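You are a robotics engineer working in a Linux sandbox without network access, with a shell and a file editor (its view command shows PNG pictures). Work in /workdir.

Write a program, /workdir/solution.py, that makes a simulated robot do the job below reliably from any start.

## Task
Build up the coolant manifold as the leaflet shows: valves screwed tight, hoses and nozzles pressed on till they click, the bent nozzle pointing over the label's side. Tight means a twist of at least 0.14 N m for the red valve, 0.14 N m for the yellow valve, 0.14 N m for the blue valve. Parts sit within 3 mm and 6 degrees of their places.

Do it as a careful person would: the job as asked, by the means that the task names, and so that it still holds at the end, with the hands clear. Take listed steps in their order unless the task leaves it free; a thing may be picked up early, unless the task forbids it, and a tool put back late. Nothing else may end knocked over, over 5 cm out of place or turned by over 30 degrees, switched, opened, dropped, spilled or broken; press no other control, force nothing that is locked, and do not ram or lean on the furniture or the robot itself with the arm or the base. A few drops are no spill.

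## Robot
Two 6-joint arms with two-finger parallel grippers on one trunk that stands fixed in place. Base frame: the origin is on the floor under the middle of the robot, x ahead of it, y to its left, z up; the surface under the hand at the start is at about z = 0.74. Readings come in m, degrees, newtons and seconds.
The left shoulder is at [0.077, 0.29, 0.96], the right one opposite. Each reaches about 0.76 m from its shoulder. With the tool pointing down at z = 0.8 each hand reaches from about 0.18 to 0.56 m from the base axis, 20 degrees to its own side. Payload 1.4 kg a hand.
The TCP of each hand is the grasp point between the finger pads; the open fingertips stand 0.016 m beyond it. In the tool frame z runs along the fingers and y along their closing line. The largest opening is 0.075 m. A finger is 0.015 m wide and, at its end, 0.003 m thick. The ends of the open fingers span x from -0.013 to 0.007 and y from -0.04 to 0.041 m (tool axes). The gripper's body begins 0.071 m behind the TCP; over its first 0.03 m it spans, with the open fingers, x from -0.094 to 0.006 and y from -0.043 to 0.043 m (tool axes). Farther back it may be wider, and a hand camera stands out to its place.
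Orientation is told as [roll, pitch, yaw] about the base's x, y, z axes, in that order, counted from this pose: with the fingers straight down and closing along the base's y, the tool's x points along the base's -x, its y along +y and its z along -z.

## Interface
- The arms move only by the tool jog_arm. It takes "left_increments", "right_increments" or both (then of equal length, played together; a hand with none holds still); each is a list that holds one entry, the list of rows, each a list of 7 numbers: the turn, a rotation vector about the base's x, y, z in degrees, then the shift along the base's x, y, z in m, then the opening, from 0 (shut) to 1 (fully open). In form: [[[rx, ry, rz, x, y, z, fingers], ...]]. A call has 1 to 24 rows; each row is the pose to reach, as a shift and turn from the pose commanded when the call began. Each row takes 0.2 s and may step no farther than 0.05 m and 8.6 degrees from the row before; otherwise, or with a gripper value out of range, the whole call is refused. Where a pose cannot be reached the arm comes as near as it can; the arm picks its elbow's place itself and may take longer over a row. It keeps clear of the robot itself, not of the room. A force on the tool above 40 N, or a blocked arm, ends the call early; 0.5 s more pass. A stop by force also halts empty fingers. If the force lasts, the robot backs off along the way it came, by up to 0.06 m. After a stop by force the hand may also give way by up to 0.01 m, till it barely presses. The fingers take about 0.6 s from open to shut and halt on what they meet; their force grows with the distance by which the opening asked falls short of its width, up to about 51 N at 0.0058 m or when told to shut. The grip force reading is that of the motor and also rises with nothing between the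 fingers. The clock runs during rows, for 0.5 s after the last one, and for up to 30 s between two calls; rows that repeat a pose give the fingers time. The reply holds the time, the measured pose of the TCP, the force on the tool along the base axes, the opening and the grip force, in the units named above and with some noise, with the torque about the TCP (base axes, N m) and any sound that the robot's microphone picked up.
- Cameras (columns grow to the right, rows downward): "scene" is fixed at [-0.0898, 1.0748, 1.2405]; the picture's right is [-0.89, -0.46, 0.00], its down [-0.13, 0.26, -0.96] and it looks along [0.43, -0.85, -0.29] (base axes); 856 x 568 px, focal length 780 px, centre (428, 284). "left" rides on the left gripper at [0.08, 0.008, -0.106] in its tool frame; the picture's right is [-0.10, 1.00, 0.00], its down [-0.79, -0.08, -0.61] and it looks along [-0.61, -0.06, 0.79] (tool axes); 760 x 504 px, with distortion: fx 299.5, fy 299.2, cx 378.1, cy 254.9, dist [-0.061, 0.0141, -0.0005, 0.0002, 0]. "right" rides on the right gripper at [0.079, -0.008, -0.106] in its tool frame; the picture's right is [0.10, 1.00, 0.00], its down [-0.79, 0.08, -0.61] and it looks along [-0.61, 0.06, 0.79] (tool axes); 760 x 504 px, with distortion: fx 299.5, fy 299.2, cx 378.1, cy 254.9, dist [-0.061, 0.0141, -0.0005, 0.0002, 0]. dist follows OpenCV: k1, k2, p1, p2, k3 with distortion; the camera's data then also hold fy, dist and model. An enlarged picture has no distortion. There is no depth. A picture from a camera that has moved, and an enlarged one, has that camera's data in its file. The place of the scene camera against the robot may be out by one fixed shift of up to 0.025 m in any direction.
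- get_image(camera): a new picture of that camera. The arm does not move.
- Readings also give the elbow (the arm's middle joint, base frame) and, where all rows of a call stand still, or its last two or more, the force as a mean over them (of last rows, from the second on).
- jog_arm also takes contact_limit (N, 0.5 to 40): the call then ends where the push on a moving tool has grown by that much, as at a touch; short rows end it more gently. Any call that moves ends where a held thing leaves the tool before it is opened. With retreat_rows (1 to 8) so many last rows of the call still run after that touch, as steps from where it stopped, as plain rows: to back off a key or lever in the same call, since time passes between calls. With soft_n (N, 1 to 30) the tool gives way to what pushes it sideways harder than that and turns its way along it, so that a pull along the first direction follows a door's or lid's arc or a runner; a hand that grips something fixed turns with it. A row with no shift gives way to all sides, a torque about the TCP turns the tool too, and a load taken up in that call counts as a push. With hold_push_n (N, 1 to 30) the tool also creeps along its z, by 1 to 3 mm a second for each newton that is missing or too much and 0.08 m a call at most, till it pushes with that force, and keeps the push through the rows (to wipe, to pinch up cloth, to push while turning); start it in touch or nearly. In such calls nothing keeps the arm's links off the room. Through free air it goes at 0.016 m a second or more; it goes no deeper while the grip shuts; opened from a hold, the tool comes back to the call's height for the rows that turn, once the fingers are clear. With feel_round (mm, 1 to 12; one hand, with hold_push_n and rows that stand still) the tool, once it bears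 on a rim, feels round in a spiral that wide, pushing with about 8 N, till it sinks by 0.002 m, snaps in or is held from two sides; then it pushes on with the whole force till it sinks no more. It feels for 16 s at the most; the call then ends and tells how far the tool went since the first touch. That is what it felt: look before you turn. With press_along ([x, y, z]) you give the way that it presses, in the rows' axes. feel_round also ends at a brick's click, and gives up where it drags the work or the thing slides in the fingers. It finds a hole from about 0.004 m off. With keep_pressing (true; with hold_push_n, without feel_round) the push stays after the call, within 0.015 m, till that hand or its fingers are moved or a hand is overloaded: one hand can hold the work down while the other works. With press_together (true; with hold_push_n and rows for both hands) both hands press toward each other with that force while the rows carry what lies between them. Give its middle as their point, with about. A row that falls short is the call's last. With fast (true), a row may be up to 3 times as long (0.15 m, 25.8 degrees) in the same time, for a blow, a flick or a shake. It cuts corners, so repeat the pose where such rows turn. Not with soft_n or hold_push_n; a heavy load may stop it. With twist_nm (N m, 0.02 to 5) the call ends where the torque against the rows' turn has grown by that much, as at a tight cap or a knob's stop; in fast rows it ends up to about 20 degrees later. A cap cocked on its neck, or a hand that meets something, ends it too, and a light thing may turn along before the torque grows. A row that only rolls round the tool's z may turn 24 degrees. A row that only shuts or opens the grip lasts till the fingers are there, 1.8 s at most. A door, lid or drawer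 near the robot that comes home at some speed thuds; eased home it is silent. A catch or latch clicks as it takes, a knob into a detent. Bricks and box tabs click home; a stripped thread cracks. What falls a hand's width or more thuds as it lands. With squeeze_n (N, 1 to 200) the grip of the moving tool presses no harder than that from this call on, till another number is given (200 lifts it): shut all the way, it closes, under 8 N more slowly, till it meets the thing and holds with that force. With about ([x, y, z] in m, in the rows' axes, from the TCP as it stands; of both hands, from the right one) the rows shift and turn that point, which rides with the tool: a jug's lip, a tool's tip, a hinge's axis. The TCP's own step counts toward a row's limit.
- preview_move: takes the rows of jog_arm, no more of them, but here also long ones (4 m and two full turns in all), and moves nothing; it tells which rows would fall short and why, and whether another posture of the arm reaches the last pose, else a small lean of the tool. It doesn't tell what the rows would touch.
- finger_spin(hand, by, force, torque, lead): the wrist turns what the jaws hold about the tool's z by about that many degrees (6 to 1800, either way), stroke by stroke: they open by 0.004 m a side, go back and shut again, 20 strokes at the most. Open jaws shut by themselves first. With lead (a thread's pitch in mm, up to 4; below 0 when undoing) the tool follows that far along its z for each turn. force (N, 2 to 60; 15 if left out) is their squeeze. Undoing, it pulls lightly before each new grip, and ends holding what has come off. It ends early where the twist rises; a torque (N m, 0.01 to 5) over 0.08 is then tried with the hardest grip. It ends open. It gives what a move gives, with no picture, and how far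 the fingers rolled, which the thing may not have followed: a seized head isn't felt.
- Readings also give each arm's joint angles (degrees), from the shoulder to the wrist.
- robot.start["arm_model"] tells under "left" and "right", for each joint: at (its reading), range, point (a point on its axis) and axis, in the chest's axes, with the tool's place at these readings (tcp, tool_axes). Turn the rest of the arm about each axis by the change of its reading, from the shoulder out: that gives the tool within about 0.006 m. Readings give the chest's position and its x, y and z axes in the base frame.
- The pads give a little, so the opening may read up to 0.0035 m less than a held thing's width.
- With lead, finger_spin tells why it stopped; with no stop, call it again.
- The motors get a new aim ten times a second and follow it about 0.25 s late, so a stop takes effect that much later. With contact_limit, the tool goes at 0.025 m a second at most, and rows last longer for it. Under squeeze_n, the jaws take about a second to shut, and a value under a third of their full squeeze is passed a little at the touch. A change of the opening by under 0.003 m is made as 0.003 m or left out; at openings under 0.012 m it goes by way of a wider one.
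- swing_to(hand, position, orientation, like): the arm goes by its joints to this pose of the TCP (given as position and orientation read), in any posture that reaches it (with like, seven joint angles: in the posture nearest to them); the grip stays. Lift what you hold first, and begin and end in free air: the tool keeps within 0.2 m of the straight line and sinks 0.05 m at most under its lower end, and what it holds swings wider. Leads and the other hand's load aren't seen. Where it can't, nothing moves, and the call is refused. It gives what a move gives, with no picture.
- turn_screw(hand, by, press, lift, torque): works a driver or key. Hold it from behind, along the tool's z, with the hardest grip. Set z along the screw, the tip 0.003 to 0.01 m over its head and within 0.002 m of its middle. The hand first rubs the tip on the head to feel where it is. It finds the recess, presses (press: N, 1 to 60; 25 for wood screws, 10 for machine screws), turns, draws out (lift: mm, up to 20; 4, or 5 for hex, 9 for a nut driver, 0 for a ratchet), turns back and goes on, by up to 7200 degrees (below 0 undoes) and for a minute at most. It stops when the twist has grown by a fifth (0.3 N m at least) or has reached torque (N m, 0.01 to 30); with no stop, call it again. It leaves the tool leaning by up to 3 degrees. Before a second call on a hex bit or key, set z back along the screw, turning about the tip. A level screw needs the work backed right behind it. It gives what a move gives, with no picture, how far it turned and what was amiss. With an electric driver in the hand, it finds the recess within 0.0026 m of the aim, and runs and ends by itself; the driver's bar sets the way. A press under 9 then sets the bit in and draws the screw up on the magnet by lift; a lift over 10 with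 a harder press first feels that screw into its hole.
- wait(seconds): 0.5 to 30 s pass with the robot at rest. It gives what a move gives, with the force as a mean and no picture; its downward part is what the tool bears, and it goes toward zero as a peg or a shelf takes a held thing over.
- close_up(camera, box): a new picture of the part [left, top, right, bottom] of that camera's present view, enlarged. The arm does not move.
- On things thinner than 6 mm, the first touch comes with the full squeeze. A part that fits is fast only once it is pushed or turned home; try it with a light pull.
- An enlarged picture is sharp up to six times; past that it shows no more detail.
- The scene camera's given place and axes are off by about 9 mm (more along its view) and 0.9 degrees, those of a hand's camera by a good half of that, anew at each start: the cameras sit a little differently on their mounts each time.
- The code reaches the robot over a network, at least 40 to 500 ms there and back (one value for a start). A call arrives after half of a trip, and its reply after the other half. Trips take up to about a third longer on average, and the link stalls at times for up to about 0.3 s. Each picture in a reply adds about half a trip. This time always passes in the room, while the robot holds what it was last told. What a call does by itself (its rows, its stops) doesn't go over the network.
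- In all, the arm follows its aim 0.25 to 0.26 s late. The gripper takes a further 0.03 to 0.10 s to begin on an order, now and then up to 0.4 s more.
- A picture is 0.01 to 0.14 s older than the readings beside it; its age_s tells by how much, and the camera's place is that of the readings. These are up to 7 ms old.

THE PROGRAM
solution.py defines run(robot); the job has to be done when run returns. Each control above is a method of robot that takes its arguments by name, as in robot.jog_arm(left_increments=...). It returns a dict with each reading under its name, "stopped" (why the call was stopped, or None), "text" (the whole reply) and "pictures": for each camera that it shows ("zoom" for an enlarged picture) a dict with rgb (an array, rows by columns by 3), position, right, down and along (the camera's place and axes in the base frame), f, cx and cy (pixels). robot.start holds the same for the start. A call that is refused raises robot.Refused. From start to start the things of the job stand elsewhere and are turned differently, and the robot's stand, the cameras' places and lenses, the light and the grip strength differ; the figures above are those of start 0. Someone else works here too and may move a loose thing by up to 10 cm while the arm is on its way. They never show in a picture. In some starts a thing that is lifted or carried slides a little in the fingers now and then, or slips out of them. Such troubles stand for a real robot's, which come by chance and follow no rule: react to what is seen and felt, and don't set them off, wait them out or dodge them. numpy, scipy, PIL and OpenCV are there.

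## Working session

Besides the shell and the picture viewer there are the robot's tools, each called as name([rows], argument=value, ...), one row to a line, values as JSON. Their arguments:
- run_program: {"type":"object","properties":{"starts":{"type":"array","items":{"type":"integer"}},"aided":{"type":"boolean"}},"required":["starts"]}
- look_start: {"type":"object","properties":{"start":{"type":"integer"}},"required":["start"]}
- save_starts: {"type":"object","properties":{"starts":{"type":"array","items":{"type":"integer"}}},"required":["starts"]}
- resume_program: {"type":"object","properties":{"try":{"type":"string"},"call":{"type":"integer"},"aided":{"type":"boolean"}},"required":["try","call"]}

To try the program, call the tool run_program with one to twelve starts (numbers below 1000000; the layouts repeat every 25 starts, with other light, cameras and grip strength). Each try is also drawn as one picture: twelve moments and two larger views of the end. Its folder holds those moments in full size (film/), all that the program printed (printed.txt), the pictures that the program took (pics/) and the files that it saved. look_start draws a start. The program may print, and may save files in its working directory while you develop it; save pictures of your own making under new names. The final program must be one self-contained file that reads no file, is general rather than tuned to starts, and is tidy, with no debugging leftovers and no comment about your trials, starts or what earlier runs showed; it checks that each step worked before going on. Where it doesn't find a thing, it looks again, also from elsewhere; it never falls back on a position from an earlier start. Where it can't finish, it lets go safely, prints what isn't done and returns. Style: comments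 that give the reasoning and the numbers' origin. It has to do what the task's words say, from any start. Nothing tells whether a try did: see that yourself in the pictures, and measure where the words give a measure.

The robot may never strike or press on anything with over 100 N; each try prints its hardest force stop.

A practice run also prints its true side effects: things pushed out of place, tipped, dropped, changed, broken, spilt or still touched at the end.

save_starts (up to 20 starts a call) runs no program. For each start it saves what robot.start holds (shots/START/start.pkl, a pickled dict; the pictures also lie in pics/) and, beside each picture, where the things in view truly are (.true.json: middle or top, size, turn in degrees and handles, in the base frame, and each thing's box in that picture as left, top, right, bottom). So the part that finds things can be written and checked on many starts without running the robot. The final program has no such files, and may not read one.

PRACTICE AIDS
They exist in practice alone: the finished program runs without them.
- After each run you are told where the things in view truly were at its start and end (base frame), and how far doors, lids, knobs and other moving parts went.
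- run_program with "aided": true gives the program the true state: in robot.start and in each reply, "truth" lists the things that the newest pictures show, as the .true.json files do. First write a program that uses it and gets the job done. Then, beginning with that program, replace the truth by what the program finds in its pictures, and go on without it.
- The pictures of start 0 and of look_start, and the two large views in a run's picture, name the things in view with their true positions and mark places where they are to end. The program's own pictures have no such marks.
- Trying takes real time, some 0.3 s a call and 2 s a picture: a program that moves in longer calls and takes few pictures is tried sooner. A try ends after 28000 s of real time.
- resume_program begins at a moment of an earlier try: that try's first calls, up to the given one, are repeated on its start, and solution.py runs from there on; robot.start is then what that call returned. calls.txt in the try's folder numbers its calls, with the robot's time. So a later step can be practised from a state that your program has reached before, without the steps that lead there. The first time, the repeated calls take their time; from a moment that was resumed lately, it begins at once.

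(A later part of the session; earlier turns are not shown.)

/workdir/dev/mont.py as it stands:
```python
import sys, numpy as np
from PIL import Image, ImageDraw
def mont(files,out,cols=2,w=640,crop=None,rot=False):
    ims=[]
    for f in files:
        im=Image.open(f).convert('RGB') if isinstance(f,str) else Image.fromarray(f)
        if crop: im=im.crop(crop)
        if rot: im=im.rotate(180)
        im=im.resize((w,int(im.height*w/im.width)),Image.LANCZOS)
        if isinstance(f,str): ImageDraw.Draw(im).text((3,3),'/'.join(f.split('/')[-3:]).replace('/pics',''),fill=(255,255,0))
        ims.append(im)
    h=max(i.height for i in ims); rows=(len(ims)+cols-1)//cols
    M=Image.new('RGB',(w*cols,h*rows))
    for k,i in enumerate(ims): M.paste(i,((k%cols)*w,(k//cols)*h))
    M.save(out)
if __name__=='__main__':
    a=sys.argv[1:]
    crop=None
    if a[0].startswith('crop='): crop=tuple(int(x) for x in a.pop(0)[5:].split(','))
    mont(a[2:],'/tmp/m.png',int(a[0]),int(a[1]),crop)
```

```bash
cd /workdir/dev; cat plan.py
```

```text
from world import *
#BEGIN
DEPTHS, PITCH = {'valve': 0.009, 'hose': 0.0122, 'nozzle': 0.0122}, 0.0015
RESTS = {'valve': 0.005, 'hose': 0.001, 'nozzle': 0.007}
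COLUMNS = [list(column) for column in zip(VALVES, HOSES, NOZZLES)]
PAD = -0.003
TIP_CORNERS = np.array([[x, side, 0.016] for x in (-0.011, 0.006) for side in (-1, 1)])
HOLDS = {'valve': (40, 17), 'hose': (20.5, 36.5, 8, 52.5, 68.5), 'nozzle': (8.5, 6.5)}


def column_of(kind):
    return next(column for column in COLUMNS if kind in column)


def seat_of(kind):
    """Where the part belongs, in the manifold's frame."""
    column = column_of(kind)
    below = column[:column.index(kind)]
    height = sum(part.length - DEPTHS[part.family] for part in below) - DEPTHS[kind.family]
    return pose(p=PORTS[column[0].colour] + height * UP)


def resting(kind, turn=0.0):
    """Where the part stands before it is fast."""
    return shifted(seat_of(kind) @ about_z(turn), RESTS[kind.family] * UP)


def grid(*ranges):
    return [axis.ravel().astype(float) for axis in np.meshgrid(*ranges, indexing='ij')]


def turned(axis, degrees):
    return rot(np.multiply.outer(degrees, axis))


def about_z(degrees):
    return pose(turned(UP, degrees))


def grasp(heading, lean, height, depth=0.005, across=PAD):
    """The tool's pose in a part's frame when the axis, at this height, lies this deep between the pads."""
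    R = turned(UP, heading) @ turned([0, -1.0, 0], lean) @ DOWN
    return pose(R, np.multiply.outer(height, UP) - R @ [across, 0, depth])


def balls_of(kind, H):
    """A part at H in the tool frame, as balls along its axis."""
    z = np.linspace(0.009, kind.length - 0.007, 6)
    radius = np.interp(z / kind.length, [0, 0.6, 1], [0.014 if kind.family == 'valve' else 0.011, 0.012, 0.008 if kind.round else 0.018])
    return np.c_[apply(H, np.outer(z, UP)), radius]


def padded(balls, extra=0.006):
    """The body of the hand and the camera get a wider berth than the fingers, whose place is better known."""
    return balls + np.outer(ramp(-balls[:, 2], 0.0, 0.09) * extra, [0, 0, 0, 1])


def lowest_corner(tool, gap):
    """The height of the fingertips' lowest corner, with the pads this far apart (the tips are 3.3 mm thick)."""
    half = np.broadcast_to(gap / 2 + 0.0033, tool.shape[:-2])
    corners = TIP_CORNERS * np.stack([np.ones_like(half), half, np.ones_like(half)], -1)[..., None, :]
    return tool[..., 2, 3] + np.einsum('...ij,...j->...i', corners, tool[..., 2, :3]).min(-1)


def way_in(tool):
    """The way to come in between the fingers: as near to the vertical as the plane midway between them allows."""
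    closing = tool[..., :3, 1]
    return unit(UP - closing * closing[..., 2:])


def way_out(tool):
    """The way to take open fingers off a standing part: upward and back along themselves."""
    return unit(UP - tool[..., :3, 2])


def pinches(kind, G):
    """Whether a finger would meet the fan's blade or the bent nozzle's spout before it meets the socket."""
    if kind.round:
        return np.zeros(len(G), bool)
    points = ([[x, s * y, z] for x in (-3, 3) for s in (-1, 1) for y, z in ((11.5, 32), (13.5, 36), (16, 40), (15.6, 43))]
              if kind.colour == 'yellow' else [[-x, y, z] for x in (12, 17, 21.7) for y in (-4, 4) for z in (26, 33)])
    P = apply(inv(G), np.array(points) / 1000) * 1000
    covered = (P[..., 2] < 17) & (P[..., 0] < 7) & (P[..., 0] > -12 - (16 - P[..., 2]) * 83 / 87)
    return (covered & (np.abs(P[..., 1]) > 10.7)).any(1)


class Choice:
    """A grasp G (the tool in the part's frame) by an arm; the fingers come in at gap and stop at width."""

    def __init__(self, cost, arm, G, gap, width):
        self.cost, self.arm, self.G, self.gap, self.width = cost, arm, G, gap, width


def cheapest(choices):
    return min((choice for choice in choices if choice), key=lambda choice: choice.cost, default=None)


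class Grasps:
    """Ways to take a part at pose T. The fingers close across its axis or, on a short lying part, end to end."""

    def __init__(self, kind, T):
        self.kind, self.T = kind, T
        down = -T[2, :3]
        foot = apply(T, kind.points)[:, 2].min()
        self.floor = max(foot, 0.3 * TABLE + 0.7 * foot)
        heights = [h / 1000 for h in HOLDS[kind.family] if h < kind.length * 1000 - 15]
        below = np.degrees(np.arctan2(down[1], down[0]))
        if abs(down[2]) < 0.7:
            tilt, flip, lean, height = grid(np.arange(-42, 43, 6), (0, 1), np.arange(45, 156, 5), heights)
            heading, lean = below + tilt + 180 * flip, lean * (1 - 2 * flip)
        else:
            heading, lean, height = grid(np.arange(0, 360, 10), np.arange(-20, 71, 5), heights)
        G = grasp(heading, lean, height, 0.004)
        width = np.where((kind.family == 'valve') & (height < 0.024), 0.0278, 0.022)
        if abs(down[2]) < 0.7 and kind.length < 0.065:
            roll, skew, slope, flip = grid(np.arange(-50, 51, 5), (-10, 0, 10), (-10, 0, 10), (-90, 90))
            R = turned(UP, below + roll) @ rot([0, -90, 0]) @ DOWN @ turned(UP, flip + skew) @ turned([1.0, 0, 0], slope)
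            G = np.concatenate([G, pose(R, kind.middle - R @ [0.0, 0, 0.004])])
            width, lean, height = (np.r_[old, np.full(len(R), new)] for old, new in ((width, kind.length), (lean, np.nan), (height, kind.length / 2)))
        # Back off along the fingers till their tips, once shut, just clear the bench.
        tool = T @ G
        back = np.maximum(0, (self.floor + 0.0008 - lowest_corner(tool, width)) / np.maximum(-tool[:, 2, 2], 0.05))
        G[:, :3, 3] -= G[:, :3, 2] * back[:, None]
        sine, cosine = np.abs(np.sin(np.radians(lean))), np.abs(np.cos(np.radians(lean)))
        overlap = np.where(np.isnan(lean), 0.014 - back, (0.012 - back) * sine + 0.008 * cosine)
        keep = (overlap > 0.001) & (tool[:, 2, 2] < -0.3) & (np.isnan(lean) | ~pinches(kind, G))
        self.G, self.lean, self.height, self.width = G[keep], lean[keep], height[keep], width[keep]
        slant = np.degrees(np.arcsin(np.abs(tool[keep, 2, 1]))) * (abs(down[2]) < 0.7)
        self.cost = 0.008 * slant ** 2 + 8 * ramp(overlap[keep], 0.007, 0.001) ** 2 + 8 * np.isnan(self.lean)
        if abs(down[2]) > 0.7 and kind.family == 'nozzle':
            self.cost += 0.3 * np.abs(self.lean - 15)

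    def best(self, world, arm, extra=0.0, without=()):
        """The cheapest of these grasps for this arm, or None. Cost: each term is some 10 where it gets risky."""
        tool = self.T @ self.G
        margin = np.minimum(arm.ik(tool)[1], arm.ik(shifted(tool, 0.045 * UP))[1])
        cost = np.where(margin > 1.5, self.cost + extra + 12 * ramp(margin, 14, 1.5) ** 2, np.inf)
        order, best = np.argsort(cost)[:np.isfinite(cost).sum()], None
        for batch in np.array_split(order, 1 + len(order) // 60):
            if not len(batch) or best and cost[batch[0]] > best.cost:
                break
            for width, (play, penalty) in itertools.product(set(self.width[batch]), ((0.014, 0.0), (0.008, 4.0))):
                pick, gap = batch[self.width[batch] == width], min(0.075, width + play)
                balls, way = padded(hand_balls(gap)), way_in(tool[pick])
                sunk = np.maximum(0, self.floor - lowest_corner(tool[pick], gap))
                at = shifted(tool[pick], way * (sunk / way[:, 2])[:, None])
                room = np.minimum(*(world.clearance(arm, P, balls, [self.kind, *without], floor=False) for P in (at, shifted(at, 0.02 * way))))
                low = (apply(at, balls[:, :3])[..., 2] - balls[:, 3] - self.floor).min(-1)
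                total = np.where((room > 0) & (low > -0.002), cost[pick] + penalty + 15 * ramp(room, 0.007, 0.0) ** 2, np.inf)
                if np.isfinite(total.min()):
                    best = cheapest([best, Choice(total.min(), arm, self.G[pick[total.argmin()]], gap, width)])
        return best


def fitting(world, arm, kind, G):
    """For parts held by the grasps G: the cost of this arm's best way to put them on their seat, and their turn then."""
    seat = world.manifold @ seat_of(kind)
    turns = np.arange(0, 360, 10.0)
    tool = (seat @ about_z(turns))[None] @ G[:, None]
    q, margin = arm.ik(np.stack([tool, shifted(tool, 0.04 * UP)]))
    margin = margin.min(0)
    cost = np.where(margin > 3, 12 * ramp(margin, 18, 3) ** 2 + 0.05 * np.abs(q[0, ..., 4]) + 0.02 * np.abs(q[0, ..., 5]), np.inf)
    if not kind.round:
        cost += 0.02 * np.abs(off_turn(kind, turns))
    ok = np.isfinite(cost)
    room = world.clearance(arm, tool[ok], padded(hand_balls(0.036)), column_of(kind))
    cost[ok] += np.where(room > 0.002, 15 * ramp(room, 0.015, 0.002) ** 2, np.inf)
    return cost.min(1), turns[cost.argmin(1)]


def off_turn(kind, turn):
    """How far a nozzle is turned from where it should point; the fan looks the same after half a turn."""
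    period = 180 if kind.colour == 'yellow' else 360
    return (turn + period / 2) % period - period / 2


LEANS = np.arange(15, 86, 5.0)


def lean_costs(world, arm, kind, height):
    """The cost of fitting, for each of LEANS. Small leans press best; beyond 85 degrees the camera meets the bench."""
    return fitting(world, arm, kind, grasp(0 * LEANS, LEANS, height + 0 * LEANS))[0] + 0.15 * np.abs(LEANS - 45)


def unlike(tool, near):
    return 0.0 if near is None else 0.15 * np.linalg.norm(rotvec(tool[:, :3, :3] @ near[:3, :3].T), axis=1)


def plan_any(world, arms, kind, near=None):
    """The safest way to take the part at all."""
    grasps = Grasps(kind, world.loose[kind])
    extra = 60 * np.abs(grasps.height - 0.45 * kind.length) + unlike(grasps.T @ grasps.G, near)
    return cheapest(grasps.best(world, arm, extra) for arm in arms)


def plan_direct(world, arms, kind, near=None):
    """The best way to take the part so that the same hand can fit it, with its camera on the socket's side."""
    grasps, choices = Grasps(kind, world.loose[kind]), []
    for arm in arms:
        extra = np.full(len(grasps.G), np.inf)
        for height in set(grasps.height[grasps.lean > 0]):
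            if kind.family != 'valve' or height > 0.024:
                costs = lean_costs(world, arm, kind, height) + 150 * abs(height - HOLDS[kind.family][0] / 1000)
                for lean, cost in zip(LEANS, costs):
                    extra[(grasps.lean == lean) & (grasps.height == height)] = cost
        extra[lowest_corner(grasps.G, grasps.width) < -0.0052] = np.inf
        choices.append(grasps.best(world, arm, extra + grasps.cost + unlike(grasps.T @ grasps.G, near)))
    return cheapest(choices)


def plan_laying(world, arms, arm, kind, H):
    """Where to lay a part that this arm holds at H, so that it can then be taken for fitting: its pose, or None."""
    x, y, heading = grid(np.arange(0.27, 0.44, 0.03), np.arange(-0.32, 0.33, 0.04), np.arange(0, 360, 15))
    lying = pose(turned(UP, heading) @ rot([0, kind.tilt, 0]), np.c_[x, y, np.full_like(x, TABLE + 0.011)]) @ pose(p=-kind.middle)
    height, later = HOLDS[kind.family][0] / 1000, np.full(len(x), 60.0)
    for other in arms:
        for lean, cost in zip(LEANS, lean_costs(world, other, kind, height)):
            if lean > kind.tilt - 42 and np.isfinite(cost):
                tool = lying @ grasp(0, lean, height)
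                margin = np.minimum(other.ik(tool)[1], other.ik(shifted(tool, 0.045 * UP))[1])
                later = np.minimum(later, cost + 40 * ramp(margin, 25, 0) ** 2)
    room = world.distance(apply(lying, np.outer(np.linspace(0, kind.length, 4), UP)), [kind]).min(1)
    ports = np.linalg.norm(lying[:, None, :2, 3] - apply(world.manifold, list(PORTS.values()))[:, :2], axis=2).min(1)
    later += np.where(room > 0.025, 15 * ramp(room, 0.07, 0.025) + 8 * ramp(ports, 0.18, 0.1), np.inf)
    later += 10 * np.linalg.norm(lying[:, :2, 3] - arm.tool[:2, 3], axis=1)
    # Of the rolls about its axis, those that leave the fingers level and upright; a nozzle rocks back from 30 degrees.
    rolls = np.arange(0, 360, 15.0)
    rests = np.array(kind.rolls if kind.colour == 'blue' else (0, 180))
    rock = 0 * rolls if kind.round else np.abs((rolls[:, None] - rests + 180) % 360 - 180).min(1)
    T = lying[:, None] @ about_z(rolls)
    tool = T @ inv(H)
    drop = np.maximum(TABLE - apply(T[0], kind.points)[..., 2].min(1), TABLE - lowest_corner(tool[0], arm.gap + 0.008))
    fall = apply(T[0], kind.points)[..., 2].min(1) + drop - TABLE
    T, tool = shifted(T, np.outer(drop, UP)), shifted(tool, np.outer(drop, UP))
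    margin = np.minimum(arm.ik(tool)[1], arm.ik(shifted(tool, 0.045 * UP))[1])
    cost = later[:, None] + 0.01 * rock ** 2 + 1500 * fall + 20 * (1 + tool[..., 2, 2]) + 12 * ramp(margin, 14, 3) ** 2
    cost[(margin < 3) | (tool[..., 2, 2] > -0.5)] = np.inf
    order = np.argsort(cost, axis=None)[:min(600, np.isfinite(cost).sum())]
    T, tool, cost = T.reshape(-1, 4, 4)[order], tool.reshape(-1, 4, 4)[order], cost.ravel()[order]
    clear = world.clearance(arm, tool, padded(hand_balls(min(0.075, arm.gap + 0.02))), [kind], floor=False) > 0.008
    T, cost = T[clear][:48:4], cost[clear][:48:4]
    for k, candidate in enumerate(T):
        then = plan_direct(world.supposing(loose={kind: candidate}), arms, kind)
        cost[k] += then.cost if then else 100
    return T[cost.argmin()] if len(T) else None


def sweeps(world, arm, kind, height, gap):
    """The unbroken ranges of heading through which this arm can turn about a standing part: (lean, headings, joints)."""
    leans, headings = np.arange(5, 61, 5.0), np.arange(-180, 181, 5.0)
    lean, heading = grid(leans, headings)
    tool = world.manifold @ seat_of(kind) @ grasp(heading, lean, height + 0 * lean)
    q, margin = arm.ik(tool)
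    ok = (margin > 7) & (np.abs(q[:, 4]) < 60)
    ok[ok] = world.clearance(arm, tool[ok], padded(hand_balls(gap)), column_of(kind)) > 0.004
    for lean, row, joints in zip(leans, ok.reshape(len(leans), -1), q.reshape(len(leans), -1, 6)):
        for first, end in np.flatnonzero(np.diff(np.r_[0, row, 0])).reshape(-1, 2):
            yield lean, headings[first:end], joints[first:end]


VALVE_HOLD, VALVE_GAP, TOP_GAP, WIDE_GAP, TIGHT = 0.040, 0.042, 0.040, 0.052, 0.2


def plan_screwing(world, arms, kind, near):
    """The arm, lean and end headings of the longest stroke; the arm that is there already gets 25 degrees' credit."""
    plans = [(headings[-1] - headings[0] - 0.8 * lean + 25 * (arm is near), arm, lean, headings[-1], headings[0])
             for arm in arms for lean, headings, _ in sweeps(world, arm, kind, VALVE_HOLD, VALVE_GAP) if len(headings) > 6]
    return max(plans, key=lambda plan: plan[0])[1:] if plans else None


def plan_pressing(world, arms, kind, turn, near):
    """A grasp from above on a part that stands at this turn, from which it can be turned right (or nearer to that) and
    pressed hard: the arm, lean, heading, and the least and the greatest heading that it may be turned to."""
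    height, plans = top_hold(kind), []
    needed = 0.0 if kind.round else -off_turn(kind, turn)
    for arm in arms:
        for lean, headings, q in sweeps(world, arm, kind, height, TOP_GAP):
            ends = np.clip(headings + needed, headings[0], headings[-1])
            per_newton, give = yielding(q, np.zeros((len(q), 3)))
            tool = arm.fk(q)
            way = np.minimum(*(world.clearance(arm, shifted(tool, far * way_out(tool)), padded(hand_balls(gap)), column_of(kind))
                               for far, gap in ((0.025, TOP_GAP), (0.055, WIDE_GAP))))
            way = 20 * ramp(way, 0.01, -0.005) ** 2 + 20 * ramp(arm.ik(shifted(tool, 0.055 * way_out(tool)))[1], 5, -5)
            pressed = q + 26 * per_newton
            room = np.minimum(pressed - LIMITS[:, 0], LIMITS[:, 1] - pressed).min(1)
            cost = way + np.interp(ends, headings, way + 2 * give + 10 * ramp(room, 4, -8) + 0.05 * np.abs(q[:, 4]) + 0.01 * np.abs(q[:, 5]))
            cost += 0.3 * np.abs(ends - headings - needed) + 15 * (np.abs(ends - headings - needed) > 0.5) + 6 * (arm is not near)
            cost += 0.02 * np.abs(q - arm.q).max(1) + 4 * ramp(np.minimum(ends - headings[0], headings[-1] - ends), 15, 0)
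            for error in (-8, 8):
                cost[pinches(kind, grasp(headings - turn + error, lean + 0 * headings, height + 0 * headings, 0.007))] = np.inf
            plans.append((cost.min(), arm, lean, headings[cost.argmin()], headings[0], headings[-1]))
    best = min(plans, key=lambda plan: plan[0], default=[np.inf])
    return best[1:] if np.isfinite(best[0]) else None


def top_hold(kind):
    return 0.010 if kind.family == 'nozzle' else 0.0365
```

```bash
cd /workdir/runs/047_start11; cat out.txt | cut -c1-170
```

```text
[0 0s] resume 917.4 /workdir/runs/044_start11/ck_503.pkl
[503 917s] next jet nozzle 6.4 1.0
[505 925s] travel missed [ 1.02  0.26 -0.26  2.81  0.98  0.12]
[508 928s] sight jet nozzle True [0.79 0.99 1.  ] [ 0.1 -1.1  2.3] tilt 105 z 749.7
[508 928s] pick jet nozzle right cost 6.7 gap 0.036 slant -6 lean 80 q [ 46.  66.  63.  61.  23. -50.]
[511 932s]   down [-0.3 -0.1 -0.2]  [ 0.9  1.  -0.8]
[512 934s]   down [-0.8  0.2 -0.5]  [-1.4 -2.7  0.9]
[513 935s]   down [0.  1.3 0.2]  [-2.5 -1.6  0. ]
[514 936s]   shut 0.0209 0.022 [0.1 1.2 0.2] [-2.  -1.3  0.5]
[516 939s] held jet nozzle 0.97 [-1.1  0.  -0.5 -0.1  1.3  0.2] gap 0.0209
[516 939s] put jet nozzle [0.28] [40.]
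[519 951s]   at 24 [ 0.84 -0.95 26.84] [-0.2  0.5  1.2] 
[520 951s] held jet nozzle 0.76 [-0.3 -0.   0.   0.1  0.  -0. ] gap 0.0209
[520 951s]   seat 0.89 [ 8.7  6.5 -0.1  2.1 -0.4  1.4] [0.5 0.4 0.1]
[522 954s]   at 16 [ 0.09  0.55 16.57] [-0.2  0.   1.6] 
[523 954s] held jet nozzle 0.72 [-0.2 -0.   0.  -0.1  0.  -0. ] gap 0.0209
[523 954s]   seat 0.9 [ 2.9  3.4  0.2 -0.3 -0.1 -0.2] [0.5 0.3 0.1]
[525 956s]   at 14 [-0.2   0.   11.99] [ 0.7 -0.6  1.1] 
[526 958s]   at 9 [-0.46  0.07  9.83] [0.2 0.5 0.2] 
[527 959s]   at 5 [1.   0.17 8.22] [-1.4 -0.2  1.4] 
[528 959s]   seat 0.97 [-0.4  2.6 -0.2 -0.2 -0.3 -0.5] [0.5 0.4 0.1]
[528 959s]   in? [1.18 0.46 8.74]
[529 962s]   pressed 14 [-1.23  0.16 -4.71] [3.6 2.5 0.8]  0.0209
[530 965s]   pressed 18 [-1.27 -0.88 -9.35] [ 7.4  4.8 -0.3] click 0.0209
[533 968s]   seat 0.22 [ 1.   0.2 -0.  -2.5  5.3 -4.8] [1.1 0.8 0.3]
[533 968s] gauge failed 0.06766917293233082 -0.03834157
[533 968s] TROUBLE the jet nozzle no longer stands on its seat
[536 975s] travel missed [-0.13  1.01 -2.21  0.73  0.15 -0.16]
[539 977s] found jet nozzle [479.05 -53.56 926.81] [-2.22  0.79  5.5 ] [  0.72   0.96 158.01]
[539 977s] above jet nozzle right 20.0 30.0 -30.0 90.0
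[541 980s]   seat 0.9 [9.  4.  0.2 2.9 1.9 2.8] [0.7 0.4 1.3]
[541 980s] gauge [0.98 0.76] [-0.6 -0.6  1.2] [ 0.1 -0.2  0.4] tilt 2.1 turn -0.0
[545 985s]   seat 0.92 [ 1.4  0.9  0.  -0.  -0.3  0.1] [0.8 0.5 0.9]
[545 985s] gauge [0.97 0.66] [-0.   0.  -0.6] [-0.   0.  -0.6] tilt 3.4 turn -0.1
[549 990s]   shut 0.0209 turn 0.0 [1.5  0.85 3.01]
[550 992s]   pressed 14 [ 0.67 -0.71 -0.29] [-1.3 -0.7  6.3]  0.0209
[551 994s]   pressed 18 [ 0.65 -0.57 -0.39] [-0.9 -0.1  5.4]  0.0207
[552 996s]   pressed 22 [ 0.5   0.28 -0.31] [-1.5 -0.7  3.3]  0.0207
[553 999s]   pressed 26 [-0.19  1.16 -0.32] [0.1 0.9 8. ]  0.0207
[554 1000s] STOP stopped in row 6 (right hand): the arm was blocked; the commanded pose is now the measured one [29. 40. 64. 57. -3. -1.]
[554 1000s]   pressed 30 [ 0.    0.07 -1.25] [-1.1 -0.5  6.6]  0.0207
[556 1003s]   pulled 1.3 [-3.  -1.  -7.8]  0.0207
[560 1008s]   seat 0.81 [ 0.7  0.   0.1 -0.2 -0.4 -0.1] [0.7 0.5 0.8]
[560 1008s] gauge [0.93 0.7 ] [ 0.2  0.2 -0.8] [-0.1  0.1 -0.7] tilt 2.0 turn -0.0
[561 1010s] next fan nozzle 7.5 0.7
[563 1015s] doubt [0.78 0.99 1.  ]
[563 1015s] sight fan nozzle True [0.78 0.99 1.  ] [-2.2  0.2  4.7] tilt 105 z 754.1
[563 1015s] pick fan nozzle right cost 9.2 gap 0.036 slant 6 lean 80 q [-24.  39. 119.  34.  23. -76.]
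[564 1017s]   down [ 0.6  0.9 -0.7]  [ 1.  -0.7 -0.5]
[565 1018s]   down [-0.8  1.  -0.7]  [-0.1 -0.2  0.7]
[567 1021s]   down [ 1.1 -1.  -1.5]  [-0.6 -0.1  0.6]
[568 1022s]   shut 0.0212 0.022 [ 0.9 -0.9 -1.5] [ 0.2 -0.9  1.2]
[570 1024s] held fan nozzle 0.99 [-0.6 -2.9 -0.8 -0.1  0.2  0.2] gap 0.0212
[570 1024s] put fan nozzle [2.09] [0.]
[573 1033s]   at 24 [-1.43  1.74 22.68] [0.1 0.9 0.2] 
[574 1033s] held fan nozzle 0.86 [ 1.3  0.   0.   0.3  0.  -0. ] gap 0.0212
[574 1033s]   seat 0.82 [ 1.5 19.9 -3.7  2.1 -0.9  0.9] [0.1 0.1 0.1]
[577 1037s]   at 16 [-0.59  2.16 17.68] [ 0.9 -0.3  1.6] 
[578 1037s] held fan nozzle 0.69 [-0.1  0.   0.  -0.1  0.  -0. ] gap 0.0212
[578 1037s]   seat 0.89 [ 3.3  1.8  6.4 -1.1  2.8  0.2] [0.1 0.1 0.1]
[580 1040s]   at 14 [-0.54  0.16 12.56] [0.1 0.5 0.6] 
[581 1041s]   at 9 [-0.74 -0.51  8.67] [0.5 0.  1.3] 
[582 1043s]   at 5 [ 0.64 -0.45  8.35] [-8.4 -1.7  3.8] 
[583 1043s]   seat 0.92 [ 1.5 -2.3 -9.7 -0.2 -1.2 -0.2] [0.5 0.1 0.1]
[583 1043s]   in? [0.85 0.74 8.51]
[584 1046s]   pressed 14 [-1.71  0.22 -4.09] [2.4 0.7 1.8]  0.0212
[585 1048s]   pressed 18 [-1.72 -0.14 -4.72] [2.  1.1 1.3]  0.0212
[586 1051s]   pressed 22 [-1.45 -0.55 -9.52] [2.3 1.3 1.5] click 0.0212
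[588 1053s] above fan nozzle right 15.0 70.0 -70.0 115.0
[591 1060s]   seat 0.81 [ 0.7 21.3 -2.9  0.8 -0.3  0.2] [0.3 0.7 0.9]
[591 1060s] gauge [0.93 0.73] [-0.1 -0.8  1.1] [ 0.2 -0.1  0.3] tilt 1.2 turn 0.1
[594 1064s]   seat 0.83 [-1.8  0.8  3.4 -0.4  0.7 -0.8] [0.4 0.8 0.5]
[594 1064s] gauge [0.89 0.41] [-0.3 -1.1  0.6] [ 0.1 -0.1 -0.2] tilt 0.9 turn -0.0
[598 1070s]   shut 0.0209 turn 0.0 [0.88 0.47 1.32]
[601 1072s]   seat 0.84 [-0.2  0.6  0.2 -0.2  0.4 -0.2] [0.3 0.8 0.5]
[601 1072s] gauge [0.88 0.43] [-0.3 -1.1  0.7] [ 0.  -0.1 -0.1] tilt 0.8 turn -0.1
[602 1074s] next bent nozzle None 0.5
[604 1078s] doubt [0.83 0.94 1.  ]
[604 1078s] sight bent nozzle True [0.83 0.94 1.  ] [-2.3 -1.   3. ] tilt 101 z 752.6
[604 1078s] pick bent nozzle right cost 0.8 gap 0.036 slant 0 lean 110 q [ 19.  30. 124.  17.  -1.  -8.]
[605 1080s]   down [0.6 0.2 0.9]  [-0.5  0.1  0.8]
[606 1081s]   down [ 0.3 -1.8  0.3]  [-0.8 -0.1  1.5]
[608 1084s]   down [-0.7  1.  -0.1]  [-0.7 -0.8  0.4]
[609 1085s]   shut 0.0212 0.022 [-0.2  1.  -0.3] [-0.8 -1.   2. ]
[610 1088s] lay bent nozzle [ 300.   -240.    750.73] heading -90 q [ 13.  24. 135.  27.   9. 102.]
[614 1098s]   laid [-0.4 -0.5  4. ] [-0.3 -0.1  4.7]
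[617 1101s] next bent nozzle 7.1 0.5
[619 1104s] doubt [0.86 0.97 1.  ]
[619 1104s] sight bent nozzle True [0.86 0.98 1.  ] [-1.1 -3.4 -0.6] tilt 100 z 753.8
[619 1104s] pick bent nozzle right cost 7.3 gap 0.036 slant 12 lean 75 q [-12.  24. 152.  -3. -27.  79.]
[622 1109s]   down [-1.2  0.4 -1.2]  [-0.9  0.6  0.7]
[623 1110s]   down [ 0.1 -0.8  0.4]  [0.3 1.3 1.2]
[625 1113s]   down [ 1.6 -0.5 -0.5]  [-0.8 -1.1  0.4]
[626 1114s]   shut 0.0212 0.022 [ 1.3 -0.4 -0.8] [-0.8 -0.2  2.3]
[628 1116s] held bent nozzle 0.9 [-1.2  1.7  0.8 -1.   0.3 -0.2] gap 0.0212
[628 1116s] put bent nozzle [2.1] [260.]
[631 1124s]   at 24 [ 1.19  1.36 25.47] [-1.   0.3  1.2] 
[632 1124s] held bent nozzle 0.8 [ 0.4  0.  -0.   0.2  0.   0. ] gap 0.0212
[632 1124s]   seat 0.9 [ 1.2 14.6 -2.5  0.6  1.1  0.5] [0.5 0.2 0.1]
[635 1128s]   at 16 [ 0.82  0.69 17.07] [-0.3  0.   0.8] 
[636 1128s] held bent nozzle 0.81 [ 0.4  0.  -0.   0.   0.   0. ] gap 0.0212
[636 1128s]   seat 0.88 [ 1.1  3.3 -1.5  0.6  0.3  0.6] [0.5 0.1 0.1]
[638 1131s]   at 14 [-0.27  0.43 12.67] [-0.6 -0.1  1.5] 
[639 1132s]   at 9 [ 1.27  0.41 11.54] [-0.4  0.2  0.7] 
[640 1134s]   at 5 [1.16 0.08 8.57] [-1.7 -1.   2.4] 
[641 1135s]   nudged 2 [ 0.78 -0.27  8.28] [-6.6 -2.2  5.5] 
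[642 1135s]   seat 0.87 [-0.4 -7.5  2.8  0.2 -0.4 -0.4] [0.5 0.1 0.1]
[642 1135s]   in? [0.62 0.13 8.73]
[643 1138s]   pressed 14 [-1.74 -0.04 -9.8 ] [ 5.2  1.5 -0.5] click 0.0212
[645 1140s] above bent nozzle right 10.0 -85.0 -90.0 115.0
[648 1146s]   seat 0.83 [ 0.3 22.9  0.1 -0.4  0.1  0.1] [0.1 0.7 1.5]
[648 1146s] gauge [0.97 0.81] [0.1 0.7 1.3] [0.1 0.  0.4] tilt 0.2 turn -77.5
[652 1152s]   seat 0.76 [-1.2  3.3 -0.  -0.2  0.   0.1] [0.1 0.6 1.3]
[652 1152s] gauge [0.74 0.77] [ 0.8 -0.3 -0.5] [ 0.8  0.  -0.1] tilt 6.2 turn -77.7
[656 1160s]   shut 0.0 turn 77.7 [-0.68  5.74 34.63]
[656 1160s] TROUBLE the bent nozzle is not in the fingers
[657 1163s] travel missed [ 0.4   0.1  -0.55 -3.19  0.08  0.06]
[662 1169s] found bent nozzle [ 478.21 -200.33  904.25] [ -4.97  -7.45 -29.37] [  0.76   0.9  223.27]
[662 1169s] above bent nozzle right 10.0 -85.0 -90.0 115.0
[664 1173s]   seat 0.58 [ 0.1 15.8  0.2  0.8 -0.5 -0.3] [0.2 0.8 1.9]
[664 1173s] gauge [0.51 0.73] [ 0.7 -0.   5.4] [ 0.7 -0.   5.4] tilt 4.7 turn -98.5
[668 1178s]   seat 0.86 [-1.6 10.8 -0.1  0.8 -2.2  1.7] [0.1 0.7 1.4]
[668 1178s] gauge [0.69 0.76] [0.9 0.4 0.8] [1.  0.1 0.5] tilt 9.7 turn -89.3
[672 1186s]   shut 0.0 turn 89.3 [ 0.58  5.09 34.75]
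[672 1186s] TROUBLE the bent nozzle is not in the fingers
[673 1190s] travel missed [ 0.11  0.1  -0.13 -3.52 -0.33 -0.04]
[678 1195s] found bent nozzle [ 478.87 -199.9   904.69] [ -5.19  -6.33 -28.75] [  0.78   0.9  221.73]
[678 1195s] above bent nozzle right 10.0 -80.0 -90.0 115.0
[680 1200s]   seat 0.63 [-1.4 14.   0.  -0.3 -1.4 -0.3] [0.2 0.9 1.7]
[680 1200s] gauge [0.61 0.73] [ 0.9 -0.1  5.4] [0.9 0.1 5.7] tilt 5.3 turn -93.9
[684 1205s]   seat 1.0 [-2.6  7.   0.1  1.  -1.4  3.2] [0.2 0.7 1. ]
[684 1205s] gauge [0.93 0.66] [0.8 0.3 1.2] [0.8 0.2 1. ] tilt 8.9 turn -87.2
[688 1210s]   shut 0.0214 turn 87.2 [-1.4   1.99  2.18]
[690 1216s]   pressed 14 [-0.    0.5  -0.24] [-1.4 -0.7  6.4]  0.0214
[691 1218s]   pressed 18 [-0.02  0.65 -0.35] [-1.4 -0.3  6.9]  0.0214
[692 1220s]   pressed 22 [-0.01  0.5  -0.35] [-0.8 -0.2  7.2]  0.0212
[693 1222s]   pressed 26 [ 0.25 -0.27 -0.55] [-3.  -0.5  9. ]  0.0212
[694 1223s]   pressed 30 [-0.13  0.21 -0.69] [0.4 0.4 9.8]  0.0212
[695 1225s]   pulled 0.6 [-1.1 -0.3 -7.5]  0.0212
[699 1229s]   seat 0.9 [ 2.4  2.9 -6.2  0.3 -0.8 -0. ] [0.4 0.1 0.7]
[699 1229s] gauge [0.89 0.69] [-0.3  0.3  0.7] [-0.1  0.3  0.5] tilt 3.6 turn -11.4
[699 1229s] above bent nozzle right 10.0 5.0 -90.0 115.0
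[701 1231s]   seat 0.9 [ 1.5  2.9 -7.9  0.  -0.4 -0.1] [0.4 0.1 0.7]
[701 1231s] gauge [0.96 0.74] [-0.6  0.3  1.2] [-0.1  0.3  0.8] tilt 4.0 turn -11.3
[704 1236s]   shut 0.0209 turn 11.3 [ 0.1  -0.28 -0.26]
[708 1240s]   seat 0.89 [-2.4  5.1  2.8  0.   0.1  0.9] [0.5 0.2 0.4]
[708 1240s] gauge [0.85 0.69] [-0.3  0.   0.2] [-0.   0.1 -0. ] tilt 3.4 turn -1.0
```

View /workdir/runs/047_start11/film.png

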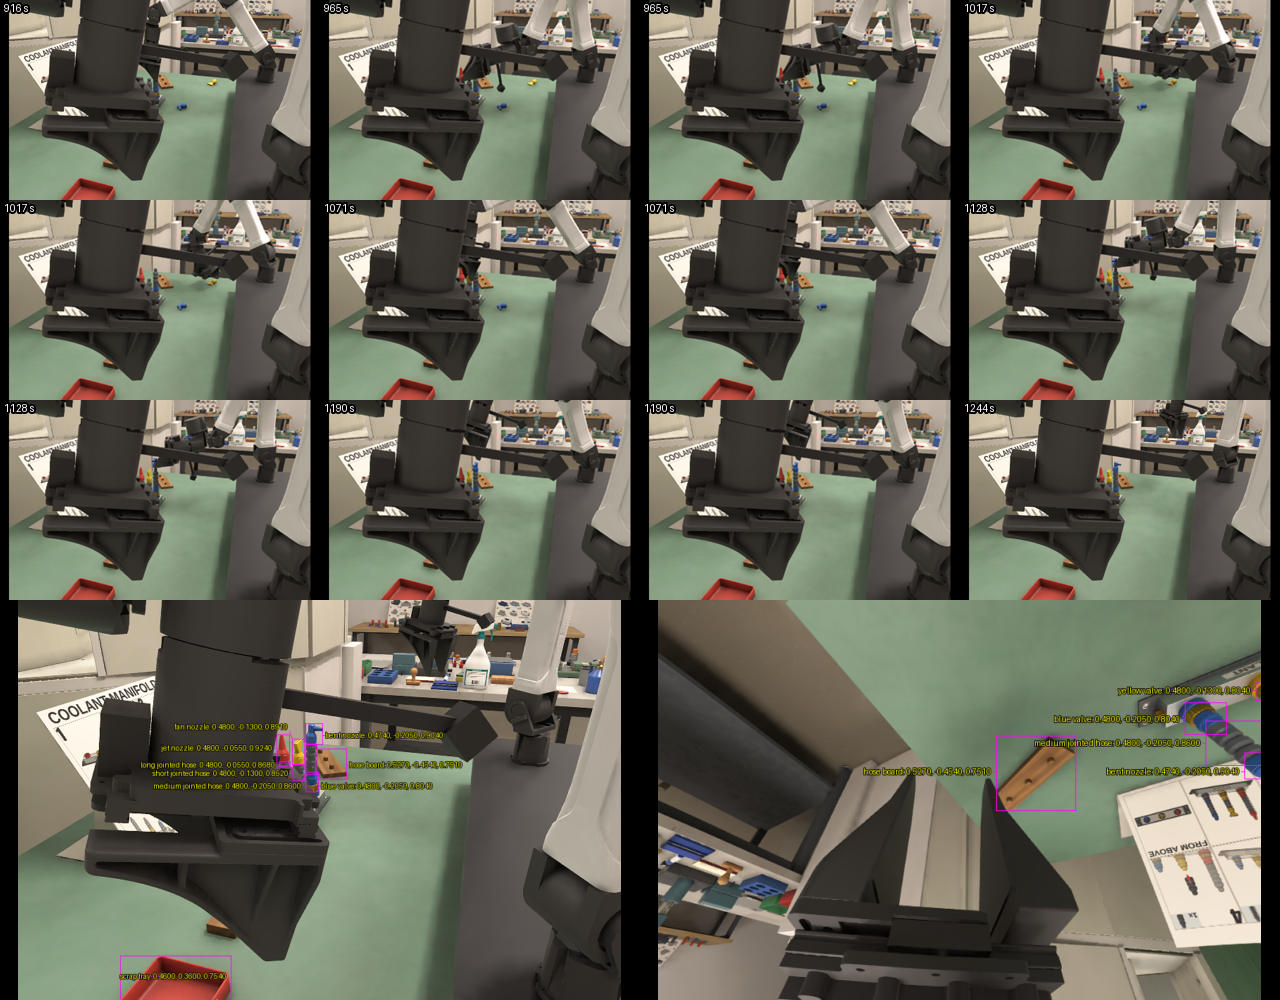

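```bash
cd /workdir/runs/047_start11; ls v*; rm -f /tmp/m.png; python3 ../../dev/mont.py 3 500 v528_seat.jpg v533_seat.jpg v533_gauge.jpg v648_gauge.jpg v652_gauge.jpg v664_gauge.jpg v668_gauge.jpg v684_gauge.jpg v708_gauge.jpg; awk '/^### 649/,/^### 658/' replies.txt | cut -c1-420
```

```text
v508_sight.jpg
v516_held.jpg
v520_held.jpg
v520_seat.jpg
v523_held.jpg
v523_seat.jpg
v528_seat.jpg
v533_gauge.jpg
v533_seat.jpg
v535_search.jpg
v539_search.jpg
v541_gauge.jpg
v541_seat.jpg
v545_gauge.jpg
v545_seat.jpg
v560_gauge.jpg
v560_seat.jpg
v563_sight.jpg
v570_held.jpg
v574_held.jpg
v574_seat.jpg
v578_held.jpg
v578_seat.jpg
v583_seat.jpg
v591_gauge.jpg
v591_seat.jpg
v594_gauge.jpg
v594_seat.jpg
v601_gauge.jpg
v601_seat.jpg
v604_sight.jpg
v619_sight.jpg
v628_held.jpg
v632_held.jpg
v632_seat.jpg
v636_held.jpg
v636_seat.jpg
v642_seat.jpg
v648_gauge.jpg
v648_seat.jpg
v652_gauge.jpg
v652_seat.jpg
v660_search.jpg
v662_search.jpg
v664_gauge.jpg
v664_seat.jpg
v668_gauge.jpg
v668_seat.jpg
v676_search.jpg
v678_search.jpg
v680_gauge.jpg
v680_seat.jpg
v684_gauge.jpg
v684_seat.jpg
v699_gauge.jpg
v699_seat.jpg
v701_gauge.jpg
v701_seat.jpg
v708_gauge.jpg
v708_seat.jpg
votes.npy
### 649 jog_arm {} 
 time: 1148.7
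left_position: [0.2793, 0.4579, 1.0167]
left_orientation: [-0.4, -12.6, 36.2]
left_force: [-0.8, -0.9, -0.2]
left_mean force: [0.04, 0.1, -0.21]
left_torque: [0.0, 0.0, -0.01]
left_finger_gap: 0.0437
left_gripper_force: 0.0
left_joint angles: [-35.9, -1.9, 0.0, 97.3, 72.0, 89.7, 0.3]
left_elbow: [0.0689, 0.3062, 1.2242]
right_position: [0.494, -0.1979, 0.9368]
right_orientation: [1.4, -9.1, -85.0]
right_force: [-3.3, 0.9, 2.1]
right_mean force: [-2.77, 1.02, 2.46]
right_torque: [-0.01, 0.03, -0.03]
right_finger_gap: 0.04
right_gripper_force: 0.2
right_joint angles: [11.1, 39.3, 0.0, 60.4, 79.8, 99.2, 95.9]
right_elbow: [0.244, -0.2641, 1.1642]
right joints allow a turn about the tool's z of: [20.0, -40.0]
chest position: [0.0, 0.0, 0.96]
chest axes: [[1.0, 0.0, 0.0001], [0.0, 1.0, 0.0], [-0.0001, 0.0, 1.0]]
stops so far: 1
### 650 jog_arm {} 
 time: 1150.1
left_position: [0.2793, 0.4579, 1.0167]
left_orientation: [-0.4, -12.6, 36.2]
left_force: [0.1, 0.0, 0.4]
left_mean force: [-0.22, 0.37, 0.27]
left_torque: [0.03, -0.02, -0.01]
left_finger_gap: 0.0437
left_gripper_force: 0.0
left_joint angles: [-35.9, -1.9, 0.0, 97.3, 72.0, 89.7, 0.3]
left_elbow: [0.0689, 0.3062, 1.2242]
right_position: [0.4942, -0.1979, 0.9365]
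right_orientation: [1.0, -9.1, -84.7]
right_force: [-3.4, 1.0, 6.7]
right_mean force: [-3.39, 0.4, 6.7]
right_torque: [-0.03, 0.1, -0.05]
right_finger_gap: 0.04
right_gripper_force: 0.2
right_joint angles: [11.1, 39.9, 0.0, 59.6, 80.4, 99.2, 95.7]
right_elbow: [0.246, -0.2639, 1.1629]
right joints allow a turn about the tool's z of: [20.0, -40.0]
chest position: [-0.0001, 0.0001, 0.96]
chest axes: [[1.0, 0.0, 0.0001], [0.0, 1.0, -0.0001], [-0.0001, 0.0001, 1.0]]
stops so far: 1
### 651 jog_arm {} 
 time: 1152.0
left_position: [0.2793, 0.4579, 1.0167]
left_orientation: [-0.4, -12.6, 36.2]
left_force: [0.1, -0.5, 0.8]
left_mean force: [-0.29, -0.19, -0.01]
left_torque: [0.0, -0.01, -0.01]
left_finger_gap: 0.0437
left_gripper_force: 0.0
left_joint angles: [-35.9, -1.9, 0.0, 97.3, 72.0, 89.7, 0.3]
left_elbow: [0.0689, 0.3062, 1.2242]
right_position: [0.4896, -0.1963, 0.9353]
right_orientation: [2.7, -6.5, -85.3]
right_force: [0.4, 0.1, 17.8]
right_mean force: [0.86, 0.7, 17.68]
right_torque: [-0.21, 0.33, -0.04]
right_finger_gap: 0.04
right_gripper_force: 0.1
right_joint angles: [10.5, 36.2, 0.0, 66.1, 75.6, 96.7, 95.4]
right_elbow: [0.233, -0.2681, 1.1731]
right joints allow a turn about the tool's z of: [20.0, -220.0]
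chest position: [-0.0003, 0.0001, 0.96]
chest axes: [[1.0, 0.0, 0.0003], [0.0, 1.0, -0.0001], [-0.0003, 0.0001, 1.0]]
stops so far: 1
### 652 close_up {'camera': 'right', 'box': [245, 139, 438, 267]} 
 3.86 times; it has an f, cx and cy of its own
### 653 jog_arm {} 
 time: 1154.3
left_position: [0.2793, 0.4579, 1.0167]
left_orientation: [-0.4, -12.6, 36.2]
left_force: [-0.1, 0.0, -0.3]
left_mean force: [0.22, -0.17, -0.02]
left_torque: [0.03, 0.0, 0.0]
left_finger_gap: 0.0437
left_gripper_force: 0.0
left_joint angles: [-35.9, -1.9, 0.0, 97.3, 72.0, 89.7, 0.3]
left_elbow: [0.0689, 0.3062, 1.2242]
right_position: [0.4894, -0.1966, 0.9352]
right_orientation: [2.7, -6.5, -85.0]
right_force: [-1.6, 1.7, 16.4]
right_mean force: [-0.33, 0.69, 15.84]
right_torque: [-0.12, 0.31, -0.05]
right_finger_gap: 0.04
right_gripper_force: 0.1
right_joint angles: [10.4, 36.3, 0.0, 66.1, 75.6, 96.8, 95.2]
right_elbow: [0.233, -0.2681, 1.1731]
right joints allow a turn about the tool's z of: [20.0, -220.0]
chest position: [-0.0002, 0.0001, 0.96]
chest axes: [[1.0, 0.0, 0.0003], [0.0, 1.0, -0.0001], [-0.0003, 0.0001, 1.0]]
stops so far: 1
### 654 jog_arm {} 
 time: 1156.2
left_position: [0.2793, 0.4579, 1.0167]
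left_orientation: [-0.4, -12.6, 36.2]
left_force: [0.7, -0.5, 0.8]
left_mean force: [0.01, -0.21, -0.07]
left_torque: [-0.01, 0.01, 0.01]
left_finger_gap: 0.0437
left_gripper_force: 0.1
left_joint angles: [-35.9, -1.9, 0.0, 97.3, 72.0, 89.7, 0.3]
left_elbow: [0.0689, 0.3062, 1.2242]
right_position: [0.4894, -0.1966, 0.9352]
right_orientation: [2.7, -6.5, -85.0]
right_force: [-0.8, 0.6, 16.1]
right_mean force: [-1.36, 0.51, 14.81]
right_torque: [-0.13, 0.28, -0.04]
right_finger_gap: 0.04
right_gripper_force: 0.1
right_joint angles: [10.4, 36.3, 0.0, 66.0, 75.7, 96.8, 95.2]
right_elbow: [0.233, -0.2681, 1.1731]
right joints allow a turn about the tool's z of: [20.0, -220.0]
chest position: [-0.0002, 0.0001, 0.96]
chest axes: [[1.0, 0.0, 0.0003], [0.0, 1.0, -0.0001], [-0.0003, 0.0001, 1.0]]
stops so far: 1
### 655 jog_arm {} 
 time: 1158.0
left_position: [0.2793, 0.4579, 1.0167]
left_orientation: [-0.4, -12.6, 36.2]
left_force: [0.4, -0.1, -0.1]
left_mean force: [0.4, 0.04, -0.29]
left_torque: [0.0, 0.01, -0.02]
left_finger_gap: 0.0437
left_gripper_force: 0.0
left_joint angles: [-35.9, -1.9, 0.0, 97.3, 72.0, 89.7, 0.3]
left_elbow: [0.0689, 0.3062, 1.2242]
right_position: [0.4893, -0.1966, 0.9352]
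right_orientation: [2.7, -6.6, -85.0]
right_force: [0.2, 0.1, 17.0]
right_mean force: [-0.84, 0.28, 15.52]
right_torque: [-0.12, 0.27, -0.01]
right_finger_gap: 0.04
right_gripper_force: 0.0
right_joint angles: [10.4, 36.2, 0.0, 66.1, 75.6, 96.8, 95.2]
right_elbow: [0.233, -0.2681, 1.1731]
right joints allow a turn about the tool's z of: [20.0, -220.0]
chest position: [-0.0002, 0.0001, 0.96]
chest axes: [[1.0, 0.0, 0.0003], [0.0, 1.0, -0.0001], [-0.0003, 0.0001, 1.0]]
stops so far: 1
### 656 jog_arm {'squeeze_n': 200} 
 time: 1159.5
left_position: [0.2793, 0.4579, 1.0167]
left_orientation: [-0.4, -12.6, 36.2]
left_force: [-0.1, -0.9, 0.0]
left_mean force: [0.05, 0.12, 0.16]
left_torque: [0.01, 0.0, 0.01]
left_finger_gap: 0.0437
left_gripper_force: 0.1
left_joint angles: [-35.9, -1.9, 0.0, 97.3, 72.0, 89.7, 0.3]
left_elbow: [0.0689, 0.3062, 1.2242]
right_position: [0.478, -0.1977, 0.935]
right_orientation: [0.0, -6.5, -84.1]
right_force: [-2.7, 0.6, 15.8]
right_mean force: [-2.63, 0.95, 15.82]
right_torque: [-0.06, 0.06, 0.02]
right_finger_gap: 0.0
right_gripper_force: 38.3
right_joint angles: [10.5, 36.2, 0.0, 66.1, 78.1, 96.5, 94.6]
right_elbow: [0.233, -0.2681, 1.1731]
right joints allow a turn about the tool's z of: [20.0, -220.0]
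chest position: [-0.0003, 0.0001, 0.96]
chest axes: [[1.0, 0.0, 0.0003], [0.0, 1.0, -0.0001], [-0.0003, 0.0001, 1.0]]
stops so far: 1
### 657 jog_arm {} 
 time: 1163.2
left_position: [0.2793, 0.4579, 1.0167]
left_orientation: [-0.4, -12.6, 36.2]
left_force: [0.2, -0.1, -0.9]
left_mean force: [0.1, -0.13, -0.08]
left_torque: [-0.02, -0.02, -0.01]
left_finger_gap: 0.0437
left_gripper_force: 0.1
left_joint angles: [-35.9, -1.9, 0.0, 97.3, 72.0, 89.7, 0.3]
left_elbow: [0.0689, 0.3062, 1.2242]
right_position: [0.4067, -0.0572, 1.0048]
right_orientation: [2.0, -16.0, 10.2]
right_force: [0.4, -0.1, -1.0]
right_mean force: [0.02, 0.03, -0.87]
right_torque: [0.02, -0.05, 0.01]
right_finger_gap: 0.075
right_gripper_force: 0.1
right_joint angles: [34.5, 30.1, 0.0, 60.0, 74.4, 94.7, 23.4]
right_elbow: [0.186, -0.2139, 1.188]
right joints allow a turn about the tool's z of: [90.0, -140.0]
chest position: [0.0, 0.0, 0.96]
chest axes: [[1.0, 0.0, 0.0], [0.0, 1.0, 0.0], [0.0, 0.0, 1.0]]
stops so far: 1
### 658 swing_to {'hand': 'right', 'position': [0.40817336959683165, -0.055659292728895124, 1.0067704637045825], 'orientation': [2.3773942740014853, -16.661587068813525, 10.059321182036777], 'like': [34.5, 30.1, 0.0, 60.0, 74.4, 94.7, 23.4]} 
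```

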